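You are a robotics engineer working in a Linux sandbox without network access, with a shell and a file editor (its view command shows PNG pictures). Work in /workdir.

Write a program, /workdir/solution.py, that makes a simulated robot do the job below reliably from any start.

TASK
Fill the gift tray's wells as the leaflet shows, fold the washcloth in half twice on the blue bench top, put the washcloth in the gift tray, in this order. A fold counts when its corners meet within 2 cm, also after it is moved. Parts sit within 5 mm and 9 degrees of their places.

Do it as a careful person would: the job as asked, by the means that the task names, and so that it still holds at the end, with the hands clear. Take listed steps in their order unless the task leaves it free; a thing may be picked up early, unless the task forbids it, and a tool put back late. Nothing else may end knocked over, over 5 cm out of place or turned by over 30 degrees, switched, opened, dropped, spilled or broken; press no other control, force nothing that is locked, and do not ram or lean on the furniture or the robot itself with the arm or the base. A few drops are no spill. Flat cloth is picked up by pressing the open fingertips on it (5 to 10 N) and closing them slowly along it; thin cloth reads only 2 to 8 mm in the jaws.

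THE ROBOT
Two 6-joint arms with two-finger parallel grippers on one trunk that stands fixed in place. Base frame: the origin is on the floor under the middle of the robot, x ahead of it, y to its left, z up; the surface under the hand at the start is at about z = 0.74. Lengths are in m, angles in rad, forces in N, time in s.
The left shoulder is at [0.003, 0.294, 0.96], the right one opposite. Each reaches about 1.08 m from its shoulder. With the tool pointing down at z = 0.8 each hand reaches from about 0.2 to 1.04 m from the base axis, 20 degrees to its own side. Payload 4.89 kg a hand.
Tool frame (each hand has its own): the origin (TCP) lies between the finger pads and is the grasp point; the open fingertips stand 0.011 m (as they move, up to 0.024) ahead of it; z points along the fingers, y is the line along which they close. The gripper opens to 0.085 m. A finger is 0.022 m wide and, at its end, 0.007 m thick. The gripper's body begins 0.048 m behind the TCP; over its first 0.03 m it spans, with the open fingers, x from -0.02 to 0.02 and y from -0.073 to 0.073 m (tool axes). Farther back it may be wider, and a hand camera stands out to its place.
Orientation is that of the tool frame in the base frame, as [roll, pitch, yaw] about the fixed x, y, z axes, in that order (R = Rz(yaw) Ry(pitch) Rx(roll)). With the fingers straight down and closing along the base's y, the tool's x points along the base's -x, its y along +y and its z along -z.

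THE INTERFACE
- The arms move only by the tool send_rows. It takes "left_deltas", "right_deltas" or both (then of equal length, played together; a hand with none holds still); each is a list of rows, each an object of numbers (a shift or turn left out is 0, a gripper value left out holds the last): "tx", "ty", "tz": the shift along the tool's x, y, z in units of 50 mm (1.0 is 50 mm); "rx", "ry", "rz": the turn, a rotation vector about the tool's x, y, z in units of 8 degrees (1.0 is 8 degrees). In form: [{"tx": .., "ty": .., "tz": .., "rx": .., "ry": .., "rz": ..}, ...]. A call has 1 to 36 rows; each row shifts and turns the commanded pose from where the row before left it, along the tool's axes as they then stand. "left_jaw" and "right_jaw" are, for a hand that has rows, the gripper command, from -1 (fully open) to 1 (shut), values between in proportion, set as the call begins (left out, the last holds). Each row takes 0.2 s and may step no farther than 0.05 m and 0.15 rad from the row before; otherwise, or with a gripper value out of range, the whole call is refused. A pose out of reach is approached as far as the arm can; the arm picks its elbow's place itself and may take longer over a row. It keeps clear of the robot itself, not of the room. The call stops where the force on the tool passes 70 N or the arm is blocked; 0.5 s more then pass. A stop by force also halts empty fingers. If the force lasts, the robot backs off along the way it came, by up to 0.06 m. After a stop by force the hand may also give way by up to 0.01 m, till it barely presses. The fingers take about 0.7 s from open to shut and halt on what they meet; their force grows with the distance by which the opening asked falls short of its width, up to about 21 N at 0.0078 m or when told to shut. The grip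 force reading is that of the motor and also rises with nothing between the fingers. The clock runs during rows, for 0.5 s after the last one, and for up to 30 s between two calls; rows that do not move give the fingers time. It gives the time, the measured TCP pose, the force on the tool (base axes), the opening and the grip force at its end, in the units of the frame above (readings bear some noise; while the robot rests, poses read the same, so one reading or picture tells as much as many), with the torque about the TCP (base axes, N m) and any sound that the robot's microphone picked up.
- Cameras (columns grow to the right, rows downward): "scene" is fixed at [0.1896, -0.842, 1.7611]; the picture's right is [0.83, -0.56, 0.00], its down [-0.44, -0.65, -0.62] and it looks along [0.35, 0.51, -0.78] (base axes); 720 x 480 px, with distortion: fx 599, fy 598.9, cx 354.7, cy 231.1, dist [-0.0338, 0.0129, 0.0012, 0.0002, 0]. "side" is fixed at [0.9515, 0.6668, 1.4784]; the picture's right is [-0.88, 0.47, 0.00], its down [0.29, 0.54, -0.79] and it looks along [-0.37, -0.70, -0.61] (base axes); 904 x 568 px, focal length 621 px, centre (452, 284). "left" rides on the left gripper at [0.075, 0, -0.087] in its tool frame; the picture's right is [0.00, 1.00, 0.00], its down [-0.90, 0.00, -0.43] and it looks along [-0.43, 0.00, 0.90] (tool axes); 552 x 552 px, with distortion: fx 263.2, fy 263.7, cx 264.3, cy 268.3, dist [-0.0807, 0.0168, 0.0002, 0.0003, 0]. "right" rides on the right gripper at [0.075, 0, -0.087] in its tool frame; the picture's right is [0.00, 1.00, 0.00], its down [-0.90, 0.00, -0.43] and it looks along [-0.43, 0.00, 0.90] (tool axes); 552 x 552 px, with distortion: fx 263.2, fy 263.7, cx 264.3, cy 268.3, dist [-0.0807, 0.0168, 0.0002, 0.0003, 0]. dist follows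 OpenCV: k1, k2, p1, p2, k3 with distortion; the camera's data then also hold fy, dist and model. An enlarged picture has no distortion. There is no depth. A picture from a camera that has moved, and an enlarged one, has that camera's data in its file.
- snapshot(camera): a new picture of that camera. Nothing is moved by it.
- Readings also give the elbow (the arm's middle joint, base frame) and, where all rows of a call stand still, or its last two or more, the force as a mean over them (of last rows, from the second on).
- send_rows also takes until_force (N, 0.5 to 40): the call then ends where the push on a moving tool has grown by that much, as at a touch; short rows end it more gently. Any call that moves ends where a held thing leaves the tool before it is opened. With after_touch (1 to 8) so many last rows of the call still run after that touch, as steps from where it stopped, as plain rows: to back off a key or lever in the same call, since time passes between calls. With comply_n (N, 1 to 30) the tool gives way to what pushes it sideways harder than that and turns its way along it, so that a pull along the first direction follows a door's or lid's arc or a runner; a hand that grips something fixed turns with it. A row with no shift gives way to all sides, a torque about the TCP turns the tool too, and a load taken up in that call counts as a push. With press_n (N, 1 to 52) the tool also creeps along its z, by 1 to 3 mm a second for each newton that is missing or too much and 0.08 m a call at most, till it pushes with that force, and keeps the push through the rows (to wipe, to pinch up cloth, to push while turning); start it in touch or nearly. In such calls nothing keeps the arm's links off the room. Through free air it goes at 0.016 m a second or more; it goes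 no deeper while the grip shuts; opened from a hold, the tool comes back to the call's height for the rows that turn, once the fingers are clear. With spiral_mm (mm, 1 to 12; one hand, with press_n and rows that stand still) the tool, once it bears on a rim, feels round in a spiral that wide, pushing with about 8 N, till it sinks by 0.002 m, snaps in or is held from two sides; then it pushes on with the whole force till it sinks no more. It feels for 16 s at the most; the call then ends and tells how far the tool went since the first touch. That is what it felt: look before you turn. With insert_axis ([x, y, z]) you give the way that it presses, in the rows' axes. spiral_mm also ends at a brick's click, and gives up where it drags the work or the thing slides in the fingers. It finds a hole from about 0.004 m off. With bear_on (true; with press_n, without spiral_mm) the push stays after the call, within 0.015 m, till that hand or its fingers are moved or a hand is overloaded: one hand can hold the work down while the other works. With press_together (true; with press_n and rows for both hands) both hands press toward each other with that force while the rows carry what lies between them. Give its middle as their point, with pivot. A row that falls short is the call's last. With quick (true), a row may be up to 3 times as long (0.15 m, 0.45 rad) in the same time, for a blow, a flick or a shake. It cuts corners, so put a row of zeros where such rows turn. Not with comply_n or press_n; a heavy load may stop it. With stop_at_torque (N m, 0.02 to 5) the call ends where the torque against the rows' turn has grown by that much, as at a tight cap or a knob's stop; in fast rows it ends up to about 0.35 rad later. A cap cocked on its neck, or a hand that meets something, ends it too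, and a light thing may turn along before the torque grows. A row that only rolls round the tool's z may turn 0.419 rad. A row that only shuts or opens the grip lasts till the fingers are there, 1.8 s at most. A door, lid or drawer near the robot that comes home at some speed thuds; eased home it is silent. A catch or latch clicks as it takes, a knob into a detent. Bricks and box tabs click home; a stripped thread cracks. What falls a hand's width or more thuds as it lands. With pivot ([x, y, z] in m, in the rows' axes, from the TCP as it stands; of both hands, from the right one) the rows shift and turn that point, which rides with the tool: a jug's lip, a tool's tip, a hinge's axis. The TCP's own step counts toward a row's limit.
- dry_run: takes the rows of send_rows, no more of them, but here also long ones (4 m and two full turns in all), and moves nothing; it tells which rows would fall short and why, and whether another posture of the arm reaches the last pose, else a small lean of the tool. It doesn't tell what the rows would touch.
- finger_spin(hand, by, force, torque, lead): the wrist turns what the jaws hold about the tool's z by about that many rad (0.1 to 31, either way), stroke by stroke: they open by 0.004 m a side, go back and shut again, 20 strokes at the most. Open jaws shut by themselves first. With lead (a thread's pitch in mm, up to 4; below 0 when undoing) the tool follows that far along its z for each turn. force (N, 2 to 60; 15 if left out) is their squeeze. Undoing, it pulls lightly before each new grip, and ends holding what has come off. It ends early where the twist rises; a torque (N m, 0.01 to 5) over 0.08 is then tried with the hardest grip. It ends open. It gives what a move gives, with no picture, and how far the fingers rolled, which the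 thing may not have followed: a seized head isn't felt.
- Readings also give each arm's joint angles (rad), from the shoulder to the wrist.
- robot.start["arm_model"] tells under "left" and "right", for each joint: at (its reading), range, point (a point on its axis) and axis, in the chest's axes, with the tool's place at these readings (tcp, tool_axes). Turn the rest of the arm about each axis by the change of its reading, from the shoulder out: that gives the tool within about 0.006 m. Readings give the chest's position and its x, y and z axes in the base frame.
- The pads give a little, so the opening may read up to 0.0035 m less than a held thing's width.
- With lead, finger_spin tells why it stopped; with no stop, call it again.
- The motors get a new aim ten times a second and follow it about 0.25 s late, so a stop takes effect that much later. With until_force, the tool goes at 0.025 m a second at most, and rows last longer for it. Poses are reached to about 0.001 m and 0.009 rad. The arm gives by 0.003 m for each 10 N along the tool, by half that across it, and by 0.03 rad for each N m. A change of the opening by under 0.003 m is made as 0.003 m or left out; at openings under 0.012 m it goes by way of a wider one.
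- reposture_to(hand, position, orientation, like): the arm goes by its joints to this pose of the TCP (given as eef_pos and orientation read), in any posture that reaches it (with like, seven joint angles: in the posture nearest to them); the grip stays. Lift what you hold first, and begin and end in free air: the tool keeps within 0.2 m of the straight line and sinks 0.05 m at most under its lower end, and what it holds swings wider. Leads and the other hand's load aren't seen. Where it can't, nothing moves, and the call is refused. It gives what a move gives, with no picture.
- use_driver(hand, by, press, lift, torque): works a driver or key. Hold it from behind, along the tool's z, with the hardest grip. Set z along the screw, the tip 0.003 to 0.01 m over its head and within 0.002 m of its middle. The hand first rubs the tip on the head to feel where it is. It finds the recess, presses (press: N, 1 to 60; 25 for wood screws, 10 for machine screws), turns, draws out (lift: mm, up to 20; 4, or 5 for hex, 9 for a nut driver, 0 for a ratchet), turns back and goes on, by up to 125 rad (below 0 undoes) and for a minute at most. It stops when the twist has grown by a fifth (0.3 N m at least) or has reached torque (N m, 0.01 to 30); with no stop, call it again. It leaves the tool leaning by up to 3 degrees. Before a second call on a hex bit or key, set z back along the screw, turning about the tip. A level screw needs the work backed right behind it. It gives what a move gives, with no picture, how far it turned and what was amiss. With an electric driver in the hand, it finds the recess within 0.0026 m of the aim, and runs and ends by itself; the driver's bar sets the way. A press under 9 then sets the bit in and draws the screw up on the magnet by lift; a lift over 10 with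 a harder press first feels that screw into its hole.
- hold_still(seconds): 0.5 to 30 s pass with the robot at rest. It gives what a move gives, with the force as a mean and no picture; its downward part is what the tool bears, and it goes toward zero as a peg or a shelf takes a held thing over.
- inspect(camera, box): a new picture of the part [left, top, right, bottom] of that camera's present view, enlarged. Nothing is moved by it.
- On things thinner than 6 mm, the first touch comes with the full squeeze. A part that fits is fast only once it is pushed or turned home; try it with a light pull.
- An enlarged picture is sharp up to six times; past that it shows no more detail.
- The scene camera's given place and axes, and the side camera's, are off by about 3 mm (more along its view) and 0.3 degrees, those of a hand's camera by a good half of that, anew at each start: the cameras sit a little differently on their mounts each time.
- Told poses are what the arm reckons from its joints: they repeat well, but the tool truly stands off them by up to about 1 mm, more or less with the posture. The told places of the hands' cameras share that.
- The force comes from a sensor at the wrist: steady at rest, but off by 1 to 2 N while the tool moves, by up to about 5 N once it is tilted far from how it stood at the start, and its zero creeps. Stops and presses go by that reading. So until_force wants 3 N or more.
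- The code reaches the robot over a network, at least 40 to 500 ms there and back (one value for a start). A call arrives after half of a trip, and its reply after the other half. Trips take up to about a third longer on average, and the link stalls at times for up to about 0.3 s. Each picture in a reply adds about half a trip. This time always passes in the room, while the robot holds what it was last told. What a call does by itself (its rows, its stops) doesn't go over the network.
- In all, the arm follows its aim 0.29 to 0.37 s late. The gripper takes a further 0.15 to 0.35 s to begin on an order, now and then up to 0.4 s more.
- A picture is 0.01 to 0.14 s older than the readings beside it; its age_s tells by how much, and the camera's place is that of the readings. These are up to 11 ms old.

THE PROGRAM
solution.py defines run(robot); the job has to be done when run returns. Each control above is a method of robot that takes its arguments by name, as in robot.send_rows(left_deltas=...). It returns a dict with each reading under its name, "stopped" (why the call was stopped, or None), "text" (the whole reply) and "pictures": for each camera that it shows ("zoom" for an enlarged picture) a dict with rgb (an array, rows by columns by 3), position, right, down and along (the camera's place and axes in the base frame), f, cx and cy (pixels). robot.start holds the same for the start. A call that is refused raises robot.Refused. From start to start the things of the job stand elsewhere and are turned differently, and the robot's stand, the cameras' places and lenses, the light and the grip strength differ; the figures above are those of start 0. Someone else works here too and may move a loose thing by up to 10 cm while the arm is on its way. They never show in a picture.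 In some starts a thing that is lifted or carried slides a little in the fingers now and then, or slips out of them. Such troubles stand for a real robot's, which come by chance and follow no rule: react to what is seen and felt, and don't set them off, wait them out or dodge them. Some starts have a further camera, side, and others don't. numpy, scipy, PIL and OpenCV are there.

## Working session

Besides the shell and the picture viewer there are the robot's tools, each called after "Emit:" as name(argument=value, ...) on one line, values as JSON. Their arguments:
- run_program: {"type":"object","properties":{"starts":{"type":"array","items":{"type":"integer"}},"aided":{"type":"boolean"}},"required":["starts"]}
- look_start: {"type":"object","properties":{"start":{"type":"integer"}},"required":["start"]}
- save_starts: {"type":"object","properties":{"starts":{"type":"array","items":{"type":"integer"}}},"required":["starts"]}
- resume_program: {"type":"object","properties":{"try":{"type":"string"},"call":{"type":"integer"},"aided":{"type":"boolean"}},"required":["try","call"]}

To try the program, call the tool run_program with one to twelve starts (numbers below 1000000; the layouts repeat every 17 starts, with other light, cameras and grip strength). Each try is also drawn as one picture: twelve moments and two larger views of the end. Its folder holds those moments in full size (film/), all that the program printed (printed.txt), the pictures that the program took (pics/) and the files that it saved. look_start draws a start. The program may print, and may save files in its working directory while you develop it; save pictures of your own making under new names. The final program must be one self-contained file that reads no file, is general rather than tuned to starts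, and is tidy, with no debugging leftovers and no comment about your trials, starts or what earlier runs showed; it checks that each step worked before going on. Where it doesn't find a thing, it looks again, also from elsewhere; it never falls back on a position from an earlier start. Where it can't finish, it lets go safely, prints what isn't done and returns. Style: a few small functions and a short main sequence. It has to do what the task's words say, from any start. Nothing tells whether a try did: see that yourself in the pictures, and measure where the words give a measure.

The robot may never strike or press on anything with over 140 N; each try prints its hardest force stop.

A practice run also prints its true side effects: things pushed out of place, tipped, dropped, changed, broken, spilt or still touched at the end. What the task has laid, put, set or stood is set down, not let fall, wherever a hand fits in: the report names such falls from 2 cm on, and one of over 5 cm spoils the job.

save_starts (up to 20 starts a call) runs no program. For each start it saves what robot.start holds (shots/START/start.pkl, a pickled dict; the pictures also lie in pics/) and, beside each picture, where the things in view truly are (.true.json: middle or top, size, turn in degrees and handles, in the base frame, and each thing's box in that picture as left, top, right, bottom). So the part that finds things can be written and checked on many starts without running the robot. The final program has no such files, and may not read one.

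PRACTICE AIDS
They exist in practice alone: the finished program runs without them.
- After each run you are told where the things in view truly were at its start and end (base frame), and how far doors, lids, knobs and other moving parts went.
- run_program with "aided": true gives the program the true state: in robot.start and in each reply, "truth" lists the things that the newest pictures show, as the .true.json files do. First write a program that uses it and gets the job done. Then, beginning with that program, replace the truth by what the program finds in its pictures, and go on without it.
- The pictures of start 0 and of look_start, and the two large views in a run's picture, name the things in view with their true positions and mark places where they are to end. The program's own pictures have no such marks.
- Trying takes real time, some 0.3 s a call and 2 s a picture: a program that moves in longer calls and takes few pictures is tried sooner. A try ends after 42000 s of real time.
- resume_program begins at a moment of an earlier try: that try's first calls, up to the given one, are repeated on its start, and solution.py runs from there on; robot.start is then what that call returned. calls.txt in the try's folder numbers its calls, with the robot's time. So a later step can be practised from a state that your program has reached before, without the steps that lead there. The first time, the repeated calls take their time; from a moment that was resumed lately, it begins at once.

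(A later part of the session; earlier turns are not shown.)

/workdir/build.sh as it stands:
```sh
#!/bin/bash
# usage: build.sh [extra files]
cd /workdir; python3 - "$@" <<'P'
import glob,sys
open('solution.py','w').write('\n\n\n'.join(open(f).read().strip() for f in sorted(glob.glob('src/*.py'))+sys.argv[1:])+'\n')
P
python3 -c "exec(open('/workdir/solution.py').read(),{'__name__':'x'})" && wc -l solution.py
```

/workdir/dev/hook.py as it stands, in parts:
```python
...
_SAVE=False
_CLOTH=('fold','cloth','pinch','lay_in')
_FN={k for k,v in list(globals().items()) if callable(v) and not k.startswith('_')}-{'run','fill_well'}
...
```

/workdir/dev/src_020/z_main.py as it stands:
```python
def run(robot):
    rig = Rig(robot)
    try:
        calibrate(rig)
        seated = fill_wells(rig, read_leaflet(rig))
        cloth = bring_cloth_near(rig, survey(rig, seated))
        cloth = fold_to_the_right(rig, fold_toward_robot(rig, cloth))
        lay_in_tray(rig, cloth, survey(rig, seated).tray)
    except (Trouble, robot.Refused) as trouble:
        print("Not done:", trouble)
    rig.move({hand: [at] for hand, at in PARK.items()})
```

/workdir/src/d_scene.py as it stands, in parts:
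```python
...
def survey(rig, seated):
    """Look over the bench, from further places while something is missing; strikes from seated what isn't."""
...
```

```bash
cd /workdir; cat src/f_cloth.py src/z_main.py
```

```text
# ---------------------------------------------------------------- handling cloth

# Half the depth and width of the outline: flat, folded once, folded twice.
FLAT, ONCE, TWICE = (0.137, 0.136), (0.067, 0.14), (0.068, 0.07)


def measure_cloth(rig, near):
    """The cloth's outline as seen from right above, looked for at this place first."""
    for _ in range(4):
        rig.approach("right", pose(near + [0.02, 0], 1.08, 0))
        cloth = find_cloth(rig.look("right"))
        if cloth and np.linalg.norm(cloth.xy - near) < 0.03:
            return cloth
        near = (cloth or survey(rig, {}).cloth).xy
    raise Trouble("can't make out the washcloth")


def measures(cloth, half):
    return abs(cloth.half - half).max() < 0.008


def lies_as_measured(view, cloth):
    """Whether the picture shows the cloth within its outline, and the bench beyond it."""
    def beyond(colour, z):
        return cloth.outside(view.hit(np.argwhere(view.mask(colour))[::7, ::-1], z))

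    cloth_beyond = np.min([beyond("cloth", BENCH + z) for z in (0, 0.015, 0.03)], 0)
    wrong = (abs(cloth_beyond - 0.025) < 0.02).sum() + (beyond("bench", BENCH) < -0.008).sum()
    return wrong < 0.03 * len(cloth_beyond)


def touch_down(rig, cloth, places, gap, force):
    """Press the open fingertips on the cloth, unless it has been moved meanwhile."""
    above = {hand: leaned_to_reach(hand, raised(at, CARRY)) for hand, at in places.items()}
    rig.move({hand: [at] for hand, at in {**PARK, **above}.items()}, gap=gap)
    rig.move({hand: [raised(at, 0.83), at] for hand, at in places.items()}, step=0.03)
    if not lies_as_measured(rig.look("right"), cloth):
        rig.rise(places, CARRY)
        return False
    rig.grip(places, gap, still=5, press_n=force)
    return True


def let_go(rig, hands, gap):
    """Open step by step while pressing, which spreads a pinch out again."""
    for opening in np.linspace(gap, 0.03, int(gap / 0.02))[::-1]:
        rig.grip(hands, opening, still=2, press_n=7)
    rig.rise(hands, CARRY)


def pinch(rig, cloth, places, gap, force, least):
    """Gather the cloth between the fingers; tells whether each hand holds at least this much."""
    if not touch_down(rig, cloth, places, gap, force):
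        return False
    for opening in np.linspace(gap, 0, int(gap / 0.018) + 2)[1:]:
        rig.grip(places, opening, still=2, press_n=force)
    if all(rig.gap(hand) > least for hand in places):
        return True
    let_go(rig, places, min(gap + 0.015, OPEN))
    return False


# ---------------------------------------------------------------- folding

def swing_over(rig, ends, height, gap):
    """Carry a pinched edge over in an arc, with the fingers turning toward the crease, and lay it down."""
    def arc(*stages):
        return {hand: [tip_pose(at[:2] + share * (ends[hand] - at[:2]), BENCH + z, at[3],
                                lean * toward(angle_of(at[:2] - ends[hand]))) for share, z, lean in stages]
                for hand, at in starts.items()}

    starts = {hand: rig.pose(hand) for hand in ends}
    rig.move(arc((0.05, 0.033, 0), (0.25, 0.82 * height, 0.1), (0.52, height, 0.3), (0.79, 0.73 * height, 0.5)), 0.02)
    rig.move(arc((1, 0.026, 0.6)), 0.015)
    rig.grip(ends, gap)
    rig.move(arc((1.27, 0.055, 0.6), (1.27, 0.15, 0.3)), 0.03)


def grips_across(cloth, u, v):
    """A pose for each hand, on its own side, with the fingers closing along u and the camera outside."""
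    return {hand: pose(cloth.at(u, side * v), 0.772, cloth.yaw - side * np.pi / 2) for hand, side in SIDE.items()}


def far_edge_grips(cloth):
    """The outer fingers stand just beyond the edge, so that they push it into the pinch."""
    return grips_across(cloth, cloth.half[0] - 0.013, cloth.half[1] - 0.03)


def room_to_fold(cloth, obstacles, front):
    """The least that is to spare at this place: of reach, of bench, and round the hands in both folds."""
    grips, left = far_edge_grips(cloth), toward(cloth.yaw + np.pi / 2)
    swung = tip_pose(cloth.at(-0.075, -0.15), BENCH + 0.04, cloth.yaw, 0.6 * left)
    return min(*(spare_reach(hand, at) for hand, at in grips.items()),
               *(cloth.at(-0.14, v)[0] - front + 0.01 for v in (-0.14, 0.14)),
               *(clearance(at, 0.05, obstacles) - 0.015 for at in (*grips.values(), swung)))


def slide(rig, cloth, scene):
    """Slide the flat cloth, squared, to the nearest place with room to fold it."""
    obstacles, front = scene.obstacles(), scene.front()
    goal = max((Cloth(xy, 0, cloth.half) for xy in np.mgrid[0.55:0.8:0.01, -0.1:0.2:0.01].reshape(2, -1).T),
               key=lambda goal: min(room_to_fold(goal, obstacles, front), 0.015)
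               - 0.01 * np.linalg.norm(goal.xy - cloth.xy))
    if touch_down(rig, cloth, grips_across(cloth, -0.07, 0.1), 0.03, 5):
        ends = grips_across(goal, -0.07, 0.1)
        rig.move({hand: [raised(at, rig.pose(hand)[2])] for hand, at in ends.items()}, 0.006, press_n=5)
        rig.rise(SIDE, CARRY)
    return goal.xy


def fold_toward_robot(rig, cloth):
    """The upper half lands a little to the right, as it will be the inner one in the second fold."""
    depth, width = cloth.half
    if pinch(rig, cloth, far_edge_grips(cloth), 0.037, 7, 0.002):
        ends = {hand: cloth.at(0.042 - depth, side * (width - 0.03) - 0.007) for hand, side in SIDE.items()}
        swing_over(rig, ends, 0.088, 0.03)
    return cloth.at(-0.06, 0)


def fold_to_the_right(rig, cloth):
    depth, width = cloth.half
    if pinch(rig, cloth, {"right": pose(cloth.at(0.05 - depth, width - 0.028), 0.776, cloth.yaw)}, 0.05, 10, 0.005):
        swing_over(rig, {"right": cloth.at(0.047 - depth, 0.056 - width)}, 0.066, 0.05)
    return cloth.at(0, -0.06)


def fold_twice(rig, scene):
    """Take the step that the outline calls for, till it is that of the twice folded cloth."""
    near = scene.cloth.xy
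    for _ in range(10):
        cloth = measure_cloth(rig, near)
        if measures(cloth, TWICE):
            return cloth
        if measures(cloth, ONCE):
            near = fold_to_the_right(rig, cloth)
        elif not measures(cloth, FLAT):
            raise Trouble("the washcloth lies crooked")
        elif room_to_fold(cloth, scene.obstacles(), scene.front()) > 0:
            near = fold_toward_robot(rig, cloth)
        else:
            near = slide(rig, cloth, scene)
    raise Trouble("the washcloth doesn't fold")


# ---------------------------------------------------------------- putting it in the tray

def carry_to_tray(rig, cloth, tray):
    """Pinch all four layers by their corners, let the rest hang, and lay it down from its crease on."""
    gap, hanging, left = 0.07, 0.057, toward(cloth.yaw + np.pi / 2)
    grip = (0.035, 0.056) - cloth.half
    if not pinch(rig, cloth, {"right": tip_pose(cloth.at(*grip), 0.76, cloth.yaw, 0.1 * left)}, gap, 10, 0.015):
        return cloth.xy
    rig.go("right", *(pose(cloth.at(*grip) + share * hanging * left, 0.78 + z, cloth.yaw)
                      for share, z in ((0.2, 0.6 * hanging), (0.6, hanging), (0.7, 0.21))), step=0.025)

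    def laying(yaw):
        end, back = tray.at(COMPARTMENT) + turned(grip + (0, 0.004), yaw), toward(yaw + np.pi / 2)
        return [tip_pose(end + share * hanging * back, FLOOR + z, yaw, -lean * back) for share, z, lean in (
            (1.1, 0.22, 0.25), (1.1, hanging + 0.02, 0.25), (0.6, 0.55 * hanging + 0.02, 0.5),
            (0.2, 0.053, 0.5), (0, 0.048, 0.5), (0, 0.03, 0.4), (0, 0.02, 0))]

    path = max((laying(tray.yaw + turn) for turn in (-np.pi / 2, np.pi / 2)),
               key=lambda path: min(min(spare_reach("right", at), 0.01) - 0.003 * abs(wrap(at[3])) for at in path))
    rig.go("right", leaned_to_reach("right", path[0]), step=0.035)
    rig.go("right", *path[1:5], step=0.015)
    rig.go("right", *path[5:], step=0.008)
    rig.grip(["right"], None, still=4, press_n=7)
    let_go(rig, ["right"], OPEN)
    return tray.at(COMPARTMENT)


def put_in_tray(rig, cloth, seated):
    for _ in range(4):
        tray = survey(rig, seated).tray
        cloth = measure_cloth(rig, carry_to_tray(rig, cloth, tray))
        if not measures(cloth, TWICE):
            raise Trouble("the washcloth's folds have shifted")
        if np.linalg.norm(cloth.xy - tray.at(COMPARTMENT)) < 0.035:
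            return
        if tray.outside(cloth.xy) < 0.05:
            raise Trouble("the washcloth lies over the tray's rim")
    raise Trouble("can't pinch all layers of the washcloth")
# ---------------------------------------------------------------- the job

def stand_back(rig):
    """Set down whatever is still held, and take the hands away."""
    for hand in SIDE:
        if rig.reading[hand + "_grasp_force"] > 10 and rig.gap(hand) > 0.002:
            rig.go(hand, raised(rig.pose(hand), BENCH), step=0.005, until_force=4)
            rig.grip([hand], min(rig.gap(hand) + SLACK, OPEN))
    rig.rise(SIDE, 1.1)
    rig.move({hand: [at] for hand, at in PARK.items()})


def run(robot):
    rig, seated = Rig(robot), {}
    to_do = ["fill the wells", "fold the washcloth twice", "put it in the tray"]
    try:
        calibrate(rig)
        scene = fill_wells(rig, read_leaflet(rig), seated)
        to_do.pop(0)
        cloth = fold_twice(rig, scene)
        to_do.pop(0)
        put_in_tray(rig, cloth, seated)
    except (Trouble, robot.Refused) as trouble:
        print(f"Stopped: {trouble}. Not done: {', '.join(to_do)}.")
    stand_back(rig)
```

```bash
cd /workdir; cat > dev/clothonly.py <<'E'
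def fill_wells(rig, wells, seated): return survey(rig, seated)
def read_leaflet(rig): return {}
E
sed -i "s/_CLOTH=('fold','cloth','pinch','lay_in')/_CLOTH=('fold','cloth','pinch','put_in','carry_to','slide')/" dev/hook.py
sed -i "s/lay_in/carry_to_tray/g" dev/ct.py; rm -f dev/var.py; cat dev/cs.py; ./build.sh dev/hook.py
```

```text
import sys,re,ast,glob,numpy as np
for f in sorted(glob.glob('/workdir/runs/%s_start*'%sys.argv[1]),key=lambda f:int(f.split('start')[-1])):
    L=open(f+'/log.txt').read().split('\n'); o=[]; S=''
    for l in L:
        if l.startswith('     cloth'): S=l.split()[-3:]
        if l.startswith('> pinch'): o.append('P'+l.split(' ',3)[3]+('' if 'True' in l else 'X'))
        if l.startswith('> find_cloth') and 'true' in l:
            sz=ast.literal_eval(l[l.index('size')+5:l.index('true')]); C=np.array(ast.literal_eval(l[l.index('true')+5:]))
            if min(sz)>200: continue
            if max(sz)>200: o.append('F1 %.0f %.0f'%(np.linalg.norm(C[0]-C[3]),np.linalg.norm(C[1]-C[2])))
            else: o.append('[%.0fx%.0f %s S%s top%s]'%(*sz,' '.join('%d,%d'%tuple(np.round(C[i]-C[1])) for i in (2,3,0)),S[2],S[0][3:]))
        if l.startswith(('Not done','Traceback')) or 'STOP' in l: o.append(l[:80])
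    s=int(f.split('start')[-1]); print(s,'v%d'%(s//17%12),' '.join(o))
1057 solution.py
```

Emit:
run_program(starts=[2006,2008,2011,2012,2013,2015,2016,2019,2020,2022,2007,2009], aided=true)

```text
start 2006: the program ran to its end; ended at 589 s after 289 calls; force stops 0; side effects: none; picture: runs/021_start2006/film.png
truly, at the start (base frame, m): gift tray middle [0.673, -0.572, 0.756], turned 25.0 degrees; shampoo miniature middle [0.632, 0.351, 0.784], turned -135.0 degrees; cologne miniature middle [0.771, 0.072, 0.756], turned -7.0 degrees; lotion miniature middle [0.497, 0.083, 0.784], turned -68.0 degrees; bath salt jar middle [0.648, 0.069, 0.766], turned 149.0 degrees; face cream jar middle [0.722, 0.238, 0.766], turned -10.0 degrees; body scrub jar middle [0.675, 0.134, 0.766], turned 168.0 degrees; washcloth middle [0.643, -0.131, 0.743], its own corners [[0.495, -0.004, 0.743], [0.516, -0.278, 0.743], [0.793, -0.258, 0.743], [0.772, 0.018, 0.744]], 100% lying open; blue bench top top [0.73, -0.15, 0.74], turned 90.0 degrees; gift tray top [0.699, -0.628, 0.745], turned 25.0 degrees
truly, at the end (base frame, m): gift tray middle [0.674, -0.571, 0.756], turned 25.0 degrees; shampoo miniature middle [0.569, -0.485, 0.789], turned 25.0 degrees; cologne miniature middle [0.624, -0.46, 0.789], turned 24.0 degrees; lotion miniature middle [0.678, -0.436, 0.789], turned 25.0 degrees; bath salt jar middle [0.595, -0.541, 0.771], turned 24.0 degrees; face cream jar middle [0.649, -0.515, 0.771], turned 23.0 degrees; body scrub jar middle [0.703, -0.49, 0.771], turned 25.0 degrees; washcloth middle [0.696, -0.623, 0.76], its own corners [[0.617, -0.594, 0.77], [0.61, -0.61, 0.748], [0.608, -0.602, 0.756], [0.604, -0.599, 0.761]], 24%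 lying open; blue bench top top [0.73, -0.15, 0.74], turned 90.0 degrees; gift tray top [0.7, -0.628, 0.745], turned 25.0 degrees

start 2008: the program ran to its end; ended at 649 s after 288 calls; force stops 0; side effects: none; picture: runs/021_start2008/film.png
truly, at the start (base frame, m): gift tray middle [0.778, -0.476, 0.756], turned 66.0 degrees; shampoo miniature middle [0.955, 0.212, 0.784], turned 68.0 degrees; cologne miniature middle [0.854, 0.271, 0.784], turned -150.0 degrees; lotion miniature middle [0.699, 0.347, 0.784], turned -135.0 degrees; bath salt jar middle [0.549, 0.309, 0.766], turned 131.0 degrees; face cream jar middle [0.774, 0.167, 0.766], turned 0.0 degrees; body scrub jar middle [0.627, 0.411, 0.766], turned -1.0 degrees; washcloth middle [0.773, -0.045, 0.743], its own corners [[0.606, 0.054, 0.743], [0.673, -0.212, 0.743], [0.943, -0.146, 0.743], [0.876, 0.124, 0.744]], 100% lying open; blue bench top top [0.83, -0.05, 0.74], turned 90.0 degrees; gift tray top [0.836, -0.501, 0.745], turned 66.0 degrees
truly, at the end (base frame, m): gift tray middle [0.779, -0.476, 0.756], turned 66.0 degrees; shampoo miniature middle [0.644, -0.481, 0.789], turned 66.0 degrees; cologne miniature middle [0.668, -0.427, 0.789], turned 66.0 degrees; lotion miniature middle [0.693, -0.372, 0.789], turned 66.0 degrees; bath salt jar middle [0.699, -0.506, 0.771], turned 66.0 degrees; face cream jar middle [0.722, -0.45, 0.771], turned 67.0 degrees; body scrub jar middle [0.746, -0.395, 0.771], turned 66.0 degrees; washcloth middle [0.819, -0.513, 0.765], its own corners [[0.746, -0.538, 0.766], [0.753, -0.549, 0.748], [0.746, -0.546, 0.753], [0.742, -0.548, 0.759]], 21% lying open; blue bench top top [0.83, -0.05, 0.74], turned 90.0 degrees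; gift tray top [0.836, -0.501, 0.745], turned 66.0 degrees

start 2011: the program ran to its end; ended at 878 s after 463 calls; force stops 0; side effects: none; picture: runs/021_start2011/film.png
truly, at the start (base frame, m): gift tray middle [0.721, -0.317, 0.756], turned 160.0 degrees; shampoo miniature middle [0.721, 0.446, 0.784], turned -158.0 degrees; cologne miniature middle [0.555, 0.502, 0.784], turned 98.0 degrees; lotion miniature middle [0.519, 0.376, 0.784], turned 71.0 degrees; bath salt jar middle [0.761, 0.519, 0.766], turned 39.0 degrees; face cream jar middle [0.777, 0.374, 0.766], turned -28.0 degrees; body scrub jar middle [0.668, 0.298, 0.766], turned -84.0 degrees; washcloth middle [0.731, 0.076, 0.743], its own corners [[0.584, 0.203, 0.743], [0.603, -0.071, 0.743], [0.88, -0.053, 0.743], [0.862, 0.224, 0.744]], 100% lying open; blue bench top top [0.83, 0.05, 0.74], turned 90.0 degrees; gift tray top [0.742, -0.258, 0.745], turned 160.0 degrees
truly, at the end (base frame, m): gift tray middle [0.72, -0.318, 0.756], turned 160.0 degrees; shampoo miniature middle [0.733, -0.454, 0.789], turned 165.0 degrees; cologne miniature middle [0.678, -0.432, 0.789], turned 159.0 degrees; lotion miniature middle [0.62, -0.411, 0.789], turned 155.0 degrees; bath salt jar middle [0.754, -0.396, 0.771], turned 156.0 degrees; face cream jar middle [0.699, -0.377, 0.771], turned 158.0 degrees; body scrub jar middle [0.643, -0.356, 0.771], turned 161.0 degrees; washcloth middle [0.74, -0.273, 0.766], its own corners [[0.766, -0.342, 0.774], [0.77, -0.335, 0.748], [0.772, -0.346, 0.753], [0.775, -0.348, 0.758]], 20% lying open; blue bench top top [0.83, 0.05, 0.74], turned 90.0 degrees; gift tray top [0.742, -0.26, 0.745], turned 160.0 degrees

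start 2012: the program ran to its end; ended at 583 s after 305 calls; force stops 0; side effects: none; picture: runs/021_start2012/film.png
truly, at the start (base frame, m): gift tray middle [0.799, -0.457, 0.756], turned 30.0 degrees; shampoo miniature middle [0.809, 0.126, 0.784], turned -178.0 degrees; cologne miniature middle [0.814, 0.288, 0.784], turned 95.0 degrees; lotion miniature middle [0.911, 0.268, 0.784], turned -105.0 degrees; bath salt jar middle [0.822, 0.43, 0.766], turned -20.0 degrees; face cream jar middle [0.831, 0.227, 0.766], turned 171.0 degrees; body scrub jar middle [0.643, 0.107, 0.766], turned 123.0 degrees; washcloth middle [0.811, -0.07, 0.743], its own corners [[0.646, 0.036, 0.743], [0.704, -0.233, 0.743], [0.976, -0.177, 0.743], [0.919, 0.095, 0.744]], 100% lying open; blue bench top top [0.93, -0.1, 0.74], turned 90.0 degrees; gift tray top [0.831, -0.511, 0.745], turned 30.0 degrees
truly, at the end (base frame, m): gift tray middle [0.799, -0.457, 0.756], turned 30.0 degrees; shampoo miniature middle [0.686, -0.382, 0.789], turned 30.0 degrees; cologne miniature middle [0.738, -0.352, 0.789], turned 30.0 degrees; lotion miniature middle [0.79, -0.321, 0.789], turned 31.0 degrees; bath salt jar middle [0.717, -0.434, 0.771], turned 29.0 degrees; face cream jar middle [0.768, -0.405, 0.771], turned 31.0 degrees; body scrub jar middle [0.82, -0.374, 0.771], turned 32.0 degrees; washcloth middle [0.838, -0.521, 0.76], its own corners [[0.92, -0.538, 0.769], [0.926, -0.528, 0.748], [0.931, -0.533, 0.754], [0.932, -0.531, 0.761]], 24% lying open; blue bench top top [0.93, -0.1, 0.74], turned 90.0 degrees; gift tray top [0.831, -0.511, 0.745], turned 30.0 degrees

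start 2013: the program ran to its end; ended at 450 s after 244 calls; force stops 0; side effects: none; picture: runs/021_start2013/film.png
truly, at the start (base frame, m): gift tray middle [0.835, -0.302, 0.756], turned 77.0 degrees; shampoo miniature middle [0.804, 0.331, 0.784], turned -96.0 degrees; cologne miniature middle [0.844, 0.239, 0.784], turned -106.0 degrees; lotion miniature middle [0.661, 0.296, 0.784], turned -179.0 degrees; bath salt jar middle [0.688, 0.369, 0.766], turned -107.0 degrees; face cream jar middle [0.723, 0.512, 0.766], turned -85.0 degrees; body scrub jar middle [0.694, 0.439, 0.766], turned 29.0 degrees; washcloth middle [0.825, 0.083, 0.743], its own corners [[0.668, 0.199, 0.743], [0.71, -0.073, 0.743], [0.984, -0.032, 0.743], [0.942, 0.242, 0.744]], 100% lying open; blue bench top top [0.93, 0.0, 0.74], turned 90.0 degrees; gift tray top [0.896, -0.316, 0.745], turned 77.0 degrees
truly, at the end (base frame, m): gift tray middle [0.835, -0.302, 0.756], turned 77.0 degrees; shampoo miniature middle [0.703, -0.334, 0.789], turned 78.0 degrees; cologne miniature middle [0.716, -0.274, 0.789], turned 76.0 degrees; lotion miniature middle [0.729, -0.217, 0.789], turned 78.0 degrees; bath salt jar middle [0.761, -0.348, 0.771], turned 81.0 degrees; face cream jar middle [0.774, -0.288, 0.771], turned 77.0 degrees; body scrub jar middle [0.788, -0.23, 0.771], turned 78.0 degrees; washcloth middle [0.825, 0.084, 0.743], its own corners [[0.668, 0.199, 0.743], [0.71, -0.073, 0.743], [0.984, -0.032, 0.743], [0.943, 0.242, 0.744]], 100% lying open; blue bench top top [0.93, 0.0, 0.74], turned 90.0 degrees; gift tray top [0.896, -0.316, 0.745], turned 77.0 degrees

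start 2015: the program ran to its end; ended at 660 s after 464 calls; force stops 0; side effects: none; picture: runs/021_start2015/film.png
truly, at the start (base frame, m): gift tray middle [0.778, -0.426, 0.756], turned 157.0 degrees; shampoo miniature middle [0.754, 0.16, 0.784], turned -80.0 degrees; cologne miniature middle [0.655, 0.146, 0.784], turned -110.0 degrees; lotion miniature middle [0.75, 0.28, 0.784], turned 57.0 degrees; bath salt jar middle [0.828, 0.281, 0.766], turned -17.0 degrees; face cream jar middle [0.631, 0.215, 0.766], turned 175.0 degrees; body scrub jar middle [0.573, 0.426, 0.766], turned 56.0 degrees; washcloth middle [0.71, -0.02, 0.743], its own corners [[0.546, 0.086, 0.743], [0.604, -0.183, 0.743], [0.876, -0.127, 0.743], [0.819, 0.145, 0.744]], 100% lying open; blue bench top top [0.83, -0.05, 0.74], turned 90.0 degrees; gift tray top [0.802, -0.368, 0.745], turned 157.0 degrees
truly, at the end (base frame, m): gift tray middle [0.778, -0.426, 0.756], turned 157.0 degrees; shampoo miniature middle [0.787, -0.563, 0.789], turned 157.0 degrees; cologne miniature middle [0.655, 0.146, 0.784], turned -110.0 degrees; lotion miniature middle [0.75, 0.28, 0.784], turned 57.0 degrees; bath salt jar middle [0.828, 0.281, 0.766], turned -17.0 degrees; face cream jar middle [0.631, 0.215, 0.766], turned 175.0 degrees; body scrub jar middle [0.573, 0.426, 0.766], turned 56.0 degrees; washcloth middle [0.71, -0.02, 0.743], its own corners [[0.546, 0.086, 0.743], [0.604, -0.183, 0.743], [0.876, -0.127, 0.743], [0.819, 0.145, 0.744]], 100% lying open; blue bench top top [0.83, -0.05, 0.74], turned 90.0 degrees; gift tray top [0.802, -0.368, 0.745], turned 157.0 degrees

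start 2016: the program ran to its end; ended at 581 s after 292 calls; force stops 0; side effects: none; picture: runs/021_start2016/film.png
truly, at the start (base frame, m): gift tray middle [0.587, -0.38, 0.756], turned -8.0 degrees; shampoo miniature middle [0.877, 0.334, 0.784], turned -30.0 degrees; cologne miniature middle [0.728, 0.356, 0.784], turned -122.0 degrees; lotion miniature middle [0.518, 0.384, 0.784], turned 87.0 degrees; bath salt jar middle [0.816, 0.424, 0.766], turned -155.0 degrees; face cream jar middle [0.683, 0.495, 0.766], turned 22.0 degrees; body scrub jar middle [0.673, 0.247, 0.766], turned -43.0 degrees; washcloth middle [0.598, -0.007, 0.743], its own corners [[0.433, 0.096, 0.743], [0.495, -0.172, 0.743], [0.766, -0.111, 0.743], [0.704, 0.16, 0.744]], 100% lying open; blue bench top top [0.73, 0.0, 0.74], turned 90.0 degrees; gift tray top [0.578, -0.442, 0.745], turned -8.0 degrees; leaflet middle [0.883, 0.018, 0.873], turned -89.0 degrees
truly, at the end (base frame, m): gift tray middle [0.587, -0.38, 0.756], turned -8.0 degrees; shampoo miniature middle [0.545, -0.25, 0.789], turned -9.0 degrees; cologne miniature middle [0.604, -0.26, 0.789], turned 150.0 degrees; lotion miniature middle [0.663, -0.267, 0.789], turned -7.0 degrees; bath salt jar middle [0.535, -0.311, 0.771], turned -8.0 degrees; face cream jar middle [0.595, -0.319, 0.771], turned -9.0 degrees; body scrub jar middle [0.656, -0.327, 0.771], turned -9.0 degrees; washcloth middle [0.582, -0.455, 0.766], its own corners [[0.63, -0.514, 0.769], [0.632, -0.502, 0.747], [0.637, -0.515, 0.753], [0.64, -0.516, 0.758]], 20% lying open; blue bench top top [0.73, 0.0, 0.74], turned 90.0 degrees; gift tray top [0.578, -0.442, 0.745], turned -8.0 degrees

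start 2019: the program ran to its end; ended at 791 s after 381 calls; force stops 0; side effects: none; picture: runs/021_start2019/film.png
truly, at the start (base frame, m): gift tray middle [0.752, -0.518, 0.756], turned -168.0 degrees; shampoo miniature middle [0.747, 0.211, 0.784], turned -40.0 degrees; cologne miniature middle [0.855, 0.144, 0.784], turned 28.0 degrees; lotion miniature middle [0.675, 0.137, 0.784], turned 100.0 degrees; bath salt jar middle [0.574, 0.087, 0.766], turned -29.0 degrees; face cream jar middle [0.629, 0.209, 0.766], turned 112.0 degrees; body scrub jar middle [0.543, 0.257, 0.766], turned -51.0 degrees; washcloth middle [0.66, -0.12, 0.743], its own corners [[0.496, -0.015, 0.743], [0.554, -0.284, 0.743], [0.826, -0.227, 0.743], [0.769, 0.045, 0.744]], 100% lying open; blue bench top top [0.78, -0.15, 0.74], turned 90.0 degrees; gift tray top [0.739, -0.457, 0.745], turned -168.0 degrees
truly, at the end (base frame, m): gift tray middle [0.752, -0.517, 0.756], turned -168.0 degrees; shampoo miniature middle [0.837, -0.624, 0.789], turned -167.0 degrees; cologne miniature middle [0.778, -0.637, 0.789], turned -170.0 degrees; lotion miniature middle [0.72, -0.649, 0.789], turned -173.0 degrees; bath salt jar middle [0.823, -0.567, 0.771], turned -170.0 degrees; face cream jar middle [0.765, -0.577, 0.771], turned -161.0 degrees; body scrub jar middle [0.707, -0.589, 0.771], turned -166.0 degrees; washcloth middle [0.726, -0.453, 0.764], its own corners [[0.662, -0.408, 0.767], [0.677, -0.404, 0.748], [0.671, -0.404, 0.756], [0.657, -0.41, 0.75]], 21% lying open; blue bench top top [0.78, -0.15, 0.74], turned 90.0 degrees; gift tray top [0.739, -0.456, 0.745], turned -168.0 degrees

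start 2020: the program ran to its end; ended at 537 s after 284 calls; force stops 0; side effects: none; picture: runs/021_start2020/film.png
truly, at the start (base frame, m): gift tray middle [0.76, -0.403, 0.756], turned 143.0 degrees; shampoo miniature middle [0.617, 0.394, 0.784], turned 83.0 degrees; cologne miniature middle [0.852, 0.345, 0.784], turned -88.0 degrees; lotion miniature middle [0.957, 0.147, 0.784], turned -55.0 degrees; bath salt jar middle [0.785, 0.18, 0.766], turned 62.0 degrees; face cream jar middle [0.62, 0.162, 0.766], turned 1.0 degrees; body scrub jar middle [0.644, 0.261, 0.766], turned 109.0 degrees; washcloth middle [0.712, -0.013, 0.743], its own corners [[0.549, 0.093, 0.743], [0.606, -0.176, 0.743], [0.878, -0.12, 0.743], [0.821, 0.152, 0.744]], 100% lying open; blue bench top top [0.88, -0.05, 0.74], turned 90.0 degrees; gift tray top [0.798, -0.354, 0.745], turned 143.0 degrees
truly, at the end (base frame, m): gift tray middle [0.761, -0.403, 0.756], turned 143.0 degrees; shampoo miniature middle [0.735, -0.537, 0.789], turned 142.0 degrees; cologne miniature middle [0.688, -0.5, 0.789], turned 136.0 degrees; lotion miniature middle [0.639, -0.463, 0.789], turned 139.0 degrees; bath salt jar middle [0.772, -0.488, 0.771], turned 143.0 degrees; face cream jar middle [0.724, -0.452, 0.771], turned 138.0 degrees; body scrub jar middle [0.676, -0.417, 0.771], turned 142.0 degrees; washcloth middle [0.809, -0.369, 0.762], its own corners [[0.818, -0.443, 0.77], [0.818, -0.454, 0.748], [0.821, -0.454, 0.755], [0.824, -0.453, 0.76]], 22% lying open; blue bench top top [0.88, -0.05, 0.74], turned 90.0 degrees; gift tray top [0.798, -0.354, 0.745], turned 143.0 degrees

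start 2022: the program ran to its end; ended at 1372 s after 794 calls; force stops 0; side effects: none; picture: runs/021_start2022/film.png
truly, at the start (base frame, m): gift tray middle [0.788, -0.347, 0.756], turned -49.0 degrees; shampoo miniature middle [0.78, 0.277, 0.784], turned 165.0 degrees; cologne miniature middle [0.588, 0.336, 0.784], turned -143.0 degrees; lotion miniature middle [0.608, 0.485, 0.784], turned 52.0 degrees; bath salt jar middle [0.699, 0.426, 0.766], turned 80.0 degrees; face cream jar middle [0.792, 0.413, 0.766], turned 43.0 degrees; body scrub jar middle [0.903, 0.329, 0.766], turned -131.0 degrees; washcloth middle [0.784, 0.036, 0.743], its own corners [[0.621, 0.142, 0.743], [0.678, -0.127, 0.743], [0.95, -0.071, 0.743], [0.893, 0.201, 0.744]], 100% lying open; blue bench top top [0.88, 0.05, 0.74], turned 90.0 degrees; gift tray top [0.741, -0.388, 0.745], turned -49.0 degrees
truly, at the end (base frame, m): gift tray middle [0.789, -0.347, 0.756], turned -49.0 degrees; shampoo miniature middle [0.844, -0.222, 0.789], turned -49.0 degrees; cologne miniature middle [0.882, -0.267, 0.789], turned -48.0 degrees; lotion miniature middle [0.608, 0.485, 0.784], turned 52.0 degrees; bath salt jar middle [0.699, 0.426, 0.766], turned 80.0 degrees; face cream jar middle [0.792, 0.413, 0.766], turned 43.0 degrees; body scrub jar middle [0.903, 0.329, 0.766], turned -131.0 degrees; washcloth middle [0.784, 0.036, 0.743], its own corners [[0.621, 0.142, 0.743], [0.678, -0.127, 0.743], [0.95, -0.071, 0.743], [0.893, 0.201, 0.744]], 100% lying open; blue bench top top [0.88, 0.05, 0.74], turned 90.0 degrees; gift tray top [0.741, -0.387, 0.745], turned -49.0 degrees

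start 2007: the program ran to its end; ended at 1158 s after 489 calls; force stops 0; side effects: none; picture: runs/021_start2007/film.png
truly, at the start (base frame, m): gift tray middle [0.781, -0.505, 0.756], turned -100.0 degrees; shampoo miniature middle [0.709, 0.178, 0.784], turned 104.0 degrees; cologne miniature middle [0.691, 0.349, 0.784], turned -42.0 degrees; lotion miniature middle [0.584, 0.061, 0.784], turned -156.0 degrees; bath salt jar middle [0.656, 0.1, 0.766], turned -91.0 degrees; face cream jar middle [0.537, 0.153, 0.766], turned -90.0 degrees; body scrub jar middle [0.904, 0.226, 0.766], turned 43.0 degrees; washcloth middle [0.711, -0.12, 0.743], its own corners [[0.546, -0.014, 0.743], [0.604, -0.283, 0.743], [0.876, -0.227, 0.743], [0.819, 0.045, 0.744]], 100% lying open; blue bench top top [0.83, -0.15, 0.74], turned 90.0 degrees; gift tray top [0.719, -0.493, 0.745], turned -100.0 degrees
truly, at the end (base frame, m): gift tray middle [0.781, -0.505, 0.756], turned -100.0 degrees; shampoo miniature middle [0.911, -0.468, 0.789], turned -99.0 degrees; cologne miniature middle [0.899, -0.528, 0.789], turned -95.0 degrees; lotion miniature middle [0.584, 0.061, 0.784], turned -156.0 degrees; bath salt jar middle [0.656, 0.1, 0.766], turned -91.0 degrees; face cream jar middle [0.537, 0.153, 0.766], turned -90.0 degrees; body scrub jar middle [0.904, 0.226, 0.766], turned 43.0 degrees; washcloth middle [0.711, -0.12, 0.743], its own corners [[0.546, -0.014, 0.743], [0.604, -0.283, 0.743], [0.876, -0.227, 0.743], [0.819, 0.045, 0.744]], 100% lying open; blue bench top top [0.83, -0.15, 0.74], turned 90.0 degrees; gift tray top [0.719, -0.493, 0.745], turned -100.0 degrees

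start 2009: the program ran to its end; ended at 738 s after 355 calls; force stops 0; side effects: none; picture: runs/021_start2009/film.png
truly, at the start (base frame, m): gift tray middle [0.762, -0.426, 0.756], turned 42.0 degrees; shampoo miniature middle [0.946, 0.25, 0.784], turned 91.0 degrees; cologne miniature middle [0.695, 0.367, 0.784], turned -143.0 degrees; lotion miniature middle [0.68, 0.201, 0.784], turned 59.0 degrees; bath salt jar middle [0.617, 0.42, 0.766], turned 10.0 degrees; face cream jar middle [0.741, 0.289, 0.766], turned -21.0 degrees; body scrub jar middle [0.883, 0.451, 0.766], turned 89.0 degrees; washcloth middle [0.746, 0.0, 0.743], its own corners [[0.593, 0.12, 0.743], [0.626, -0.153, 0.743], [0.901, -0.121, 0.743], [0.869, 0.154, 0.744]], 100% lying open; blue bench top top [0.88, 0.0, 0.74], turned 90.0 degrees; gift tray top [0.804, -0.472, 0.745], turned 42.0 degrees
truly, at the end (base frame, m): gift tray middle [0.763, -0.422, 0.756], turned 41.0 degrees; shampoo miniature middle [0.638, -0.37, 0.789], turned 43.0 degrees; cologne miniature middle [0.684, -0.329, 0.789], turned 48.0 degrees; lotion miniature middle [0.73, -0.29, 0.789], turned 39.0 degrees; bath salt jar middle [0.678, -0.414, 0.771], turned 39.0 degrees; face cream jar middle [0.722, -0.374, 0.771], turned 45.0 degrees; body scrub jar middle [0.768, -0.336, 0.771], turned 40.0 degrees; washcloth middle [0.814, -0.453, 0.761], its own corners [[0.731, -0.435, 0.761], [0.788, -0.388, 0.749], [0.719, -0.452, 0.749], [0.721, -0.446, 0.754]], 24% lying open; blue bench top top [0.88, 0.0, 0.74], turned 90.0 degrees; gift tray top [0.804, -0.469, 0.745], turned 41.0 degrees
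```

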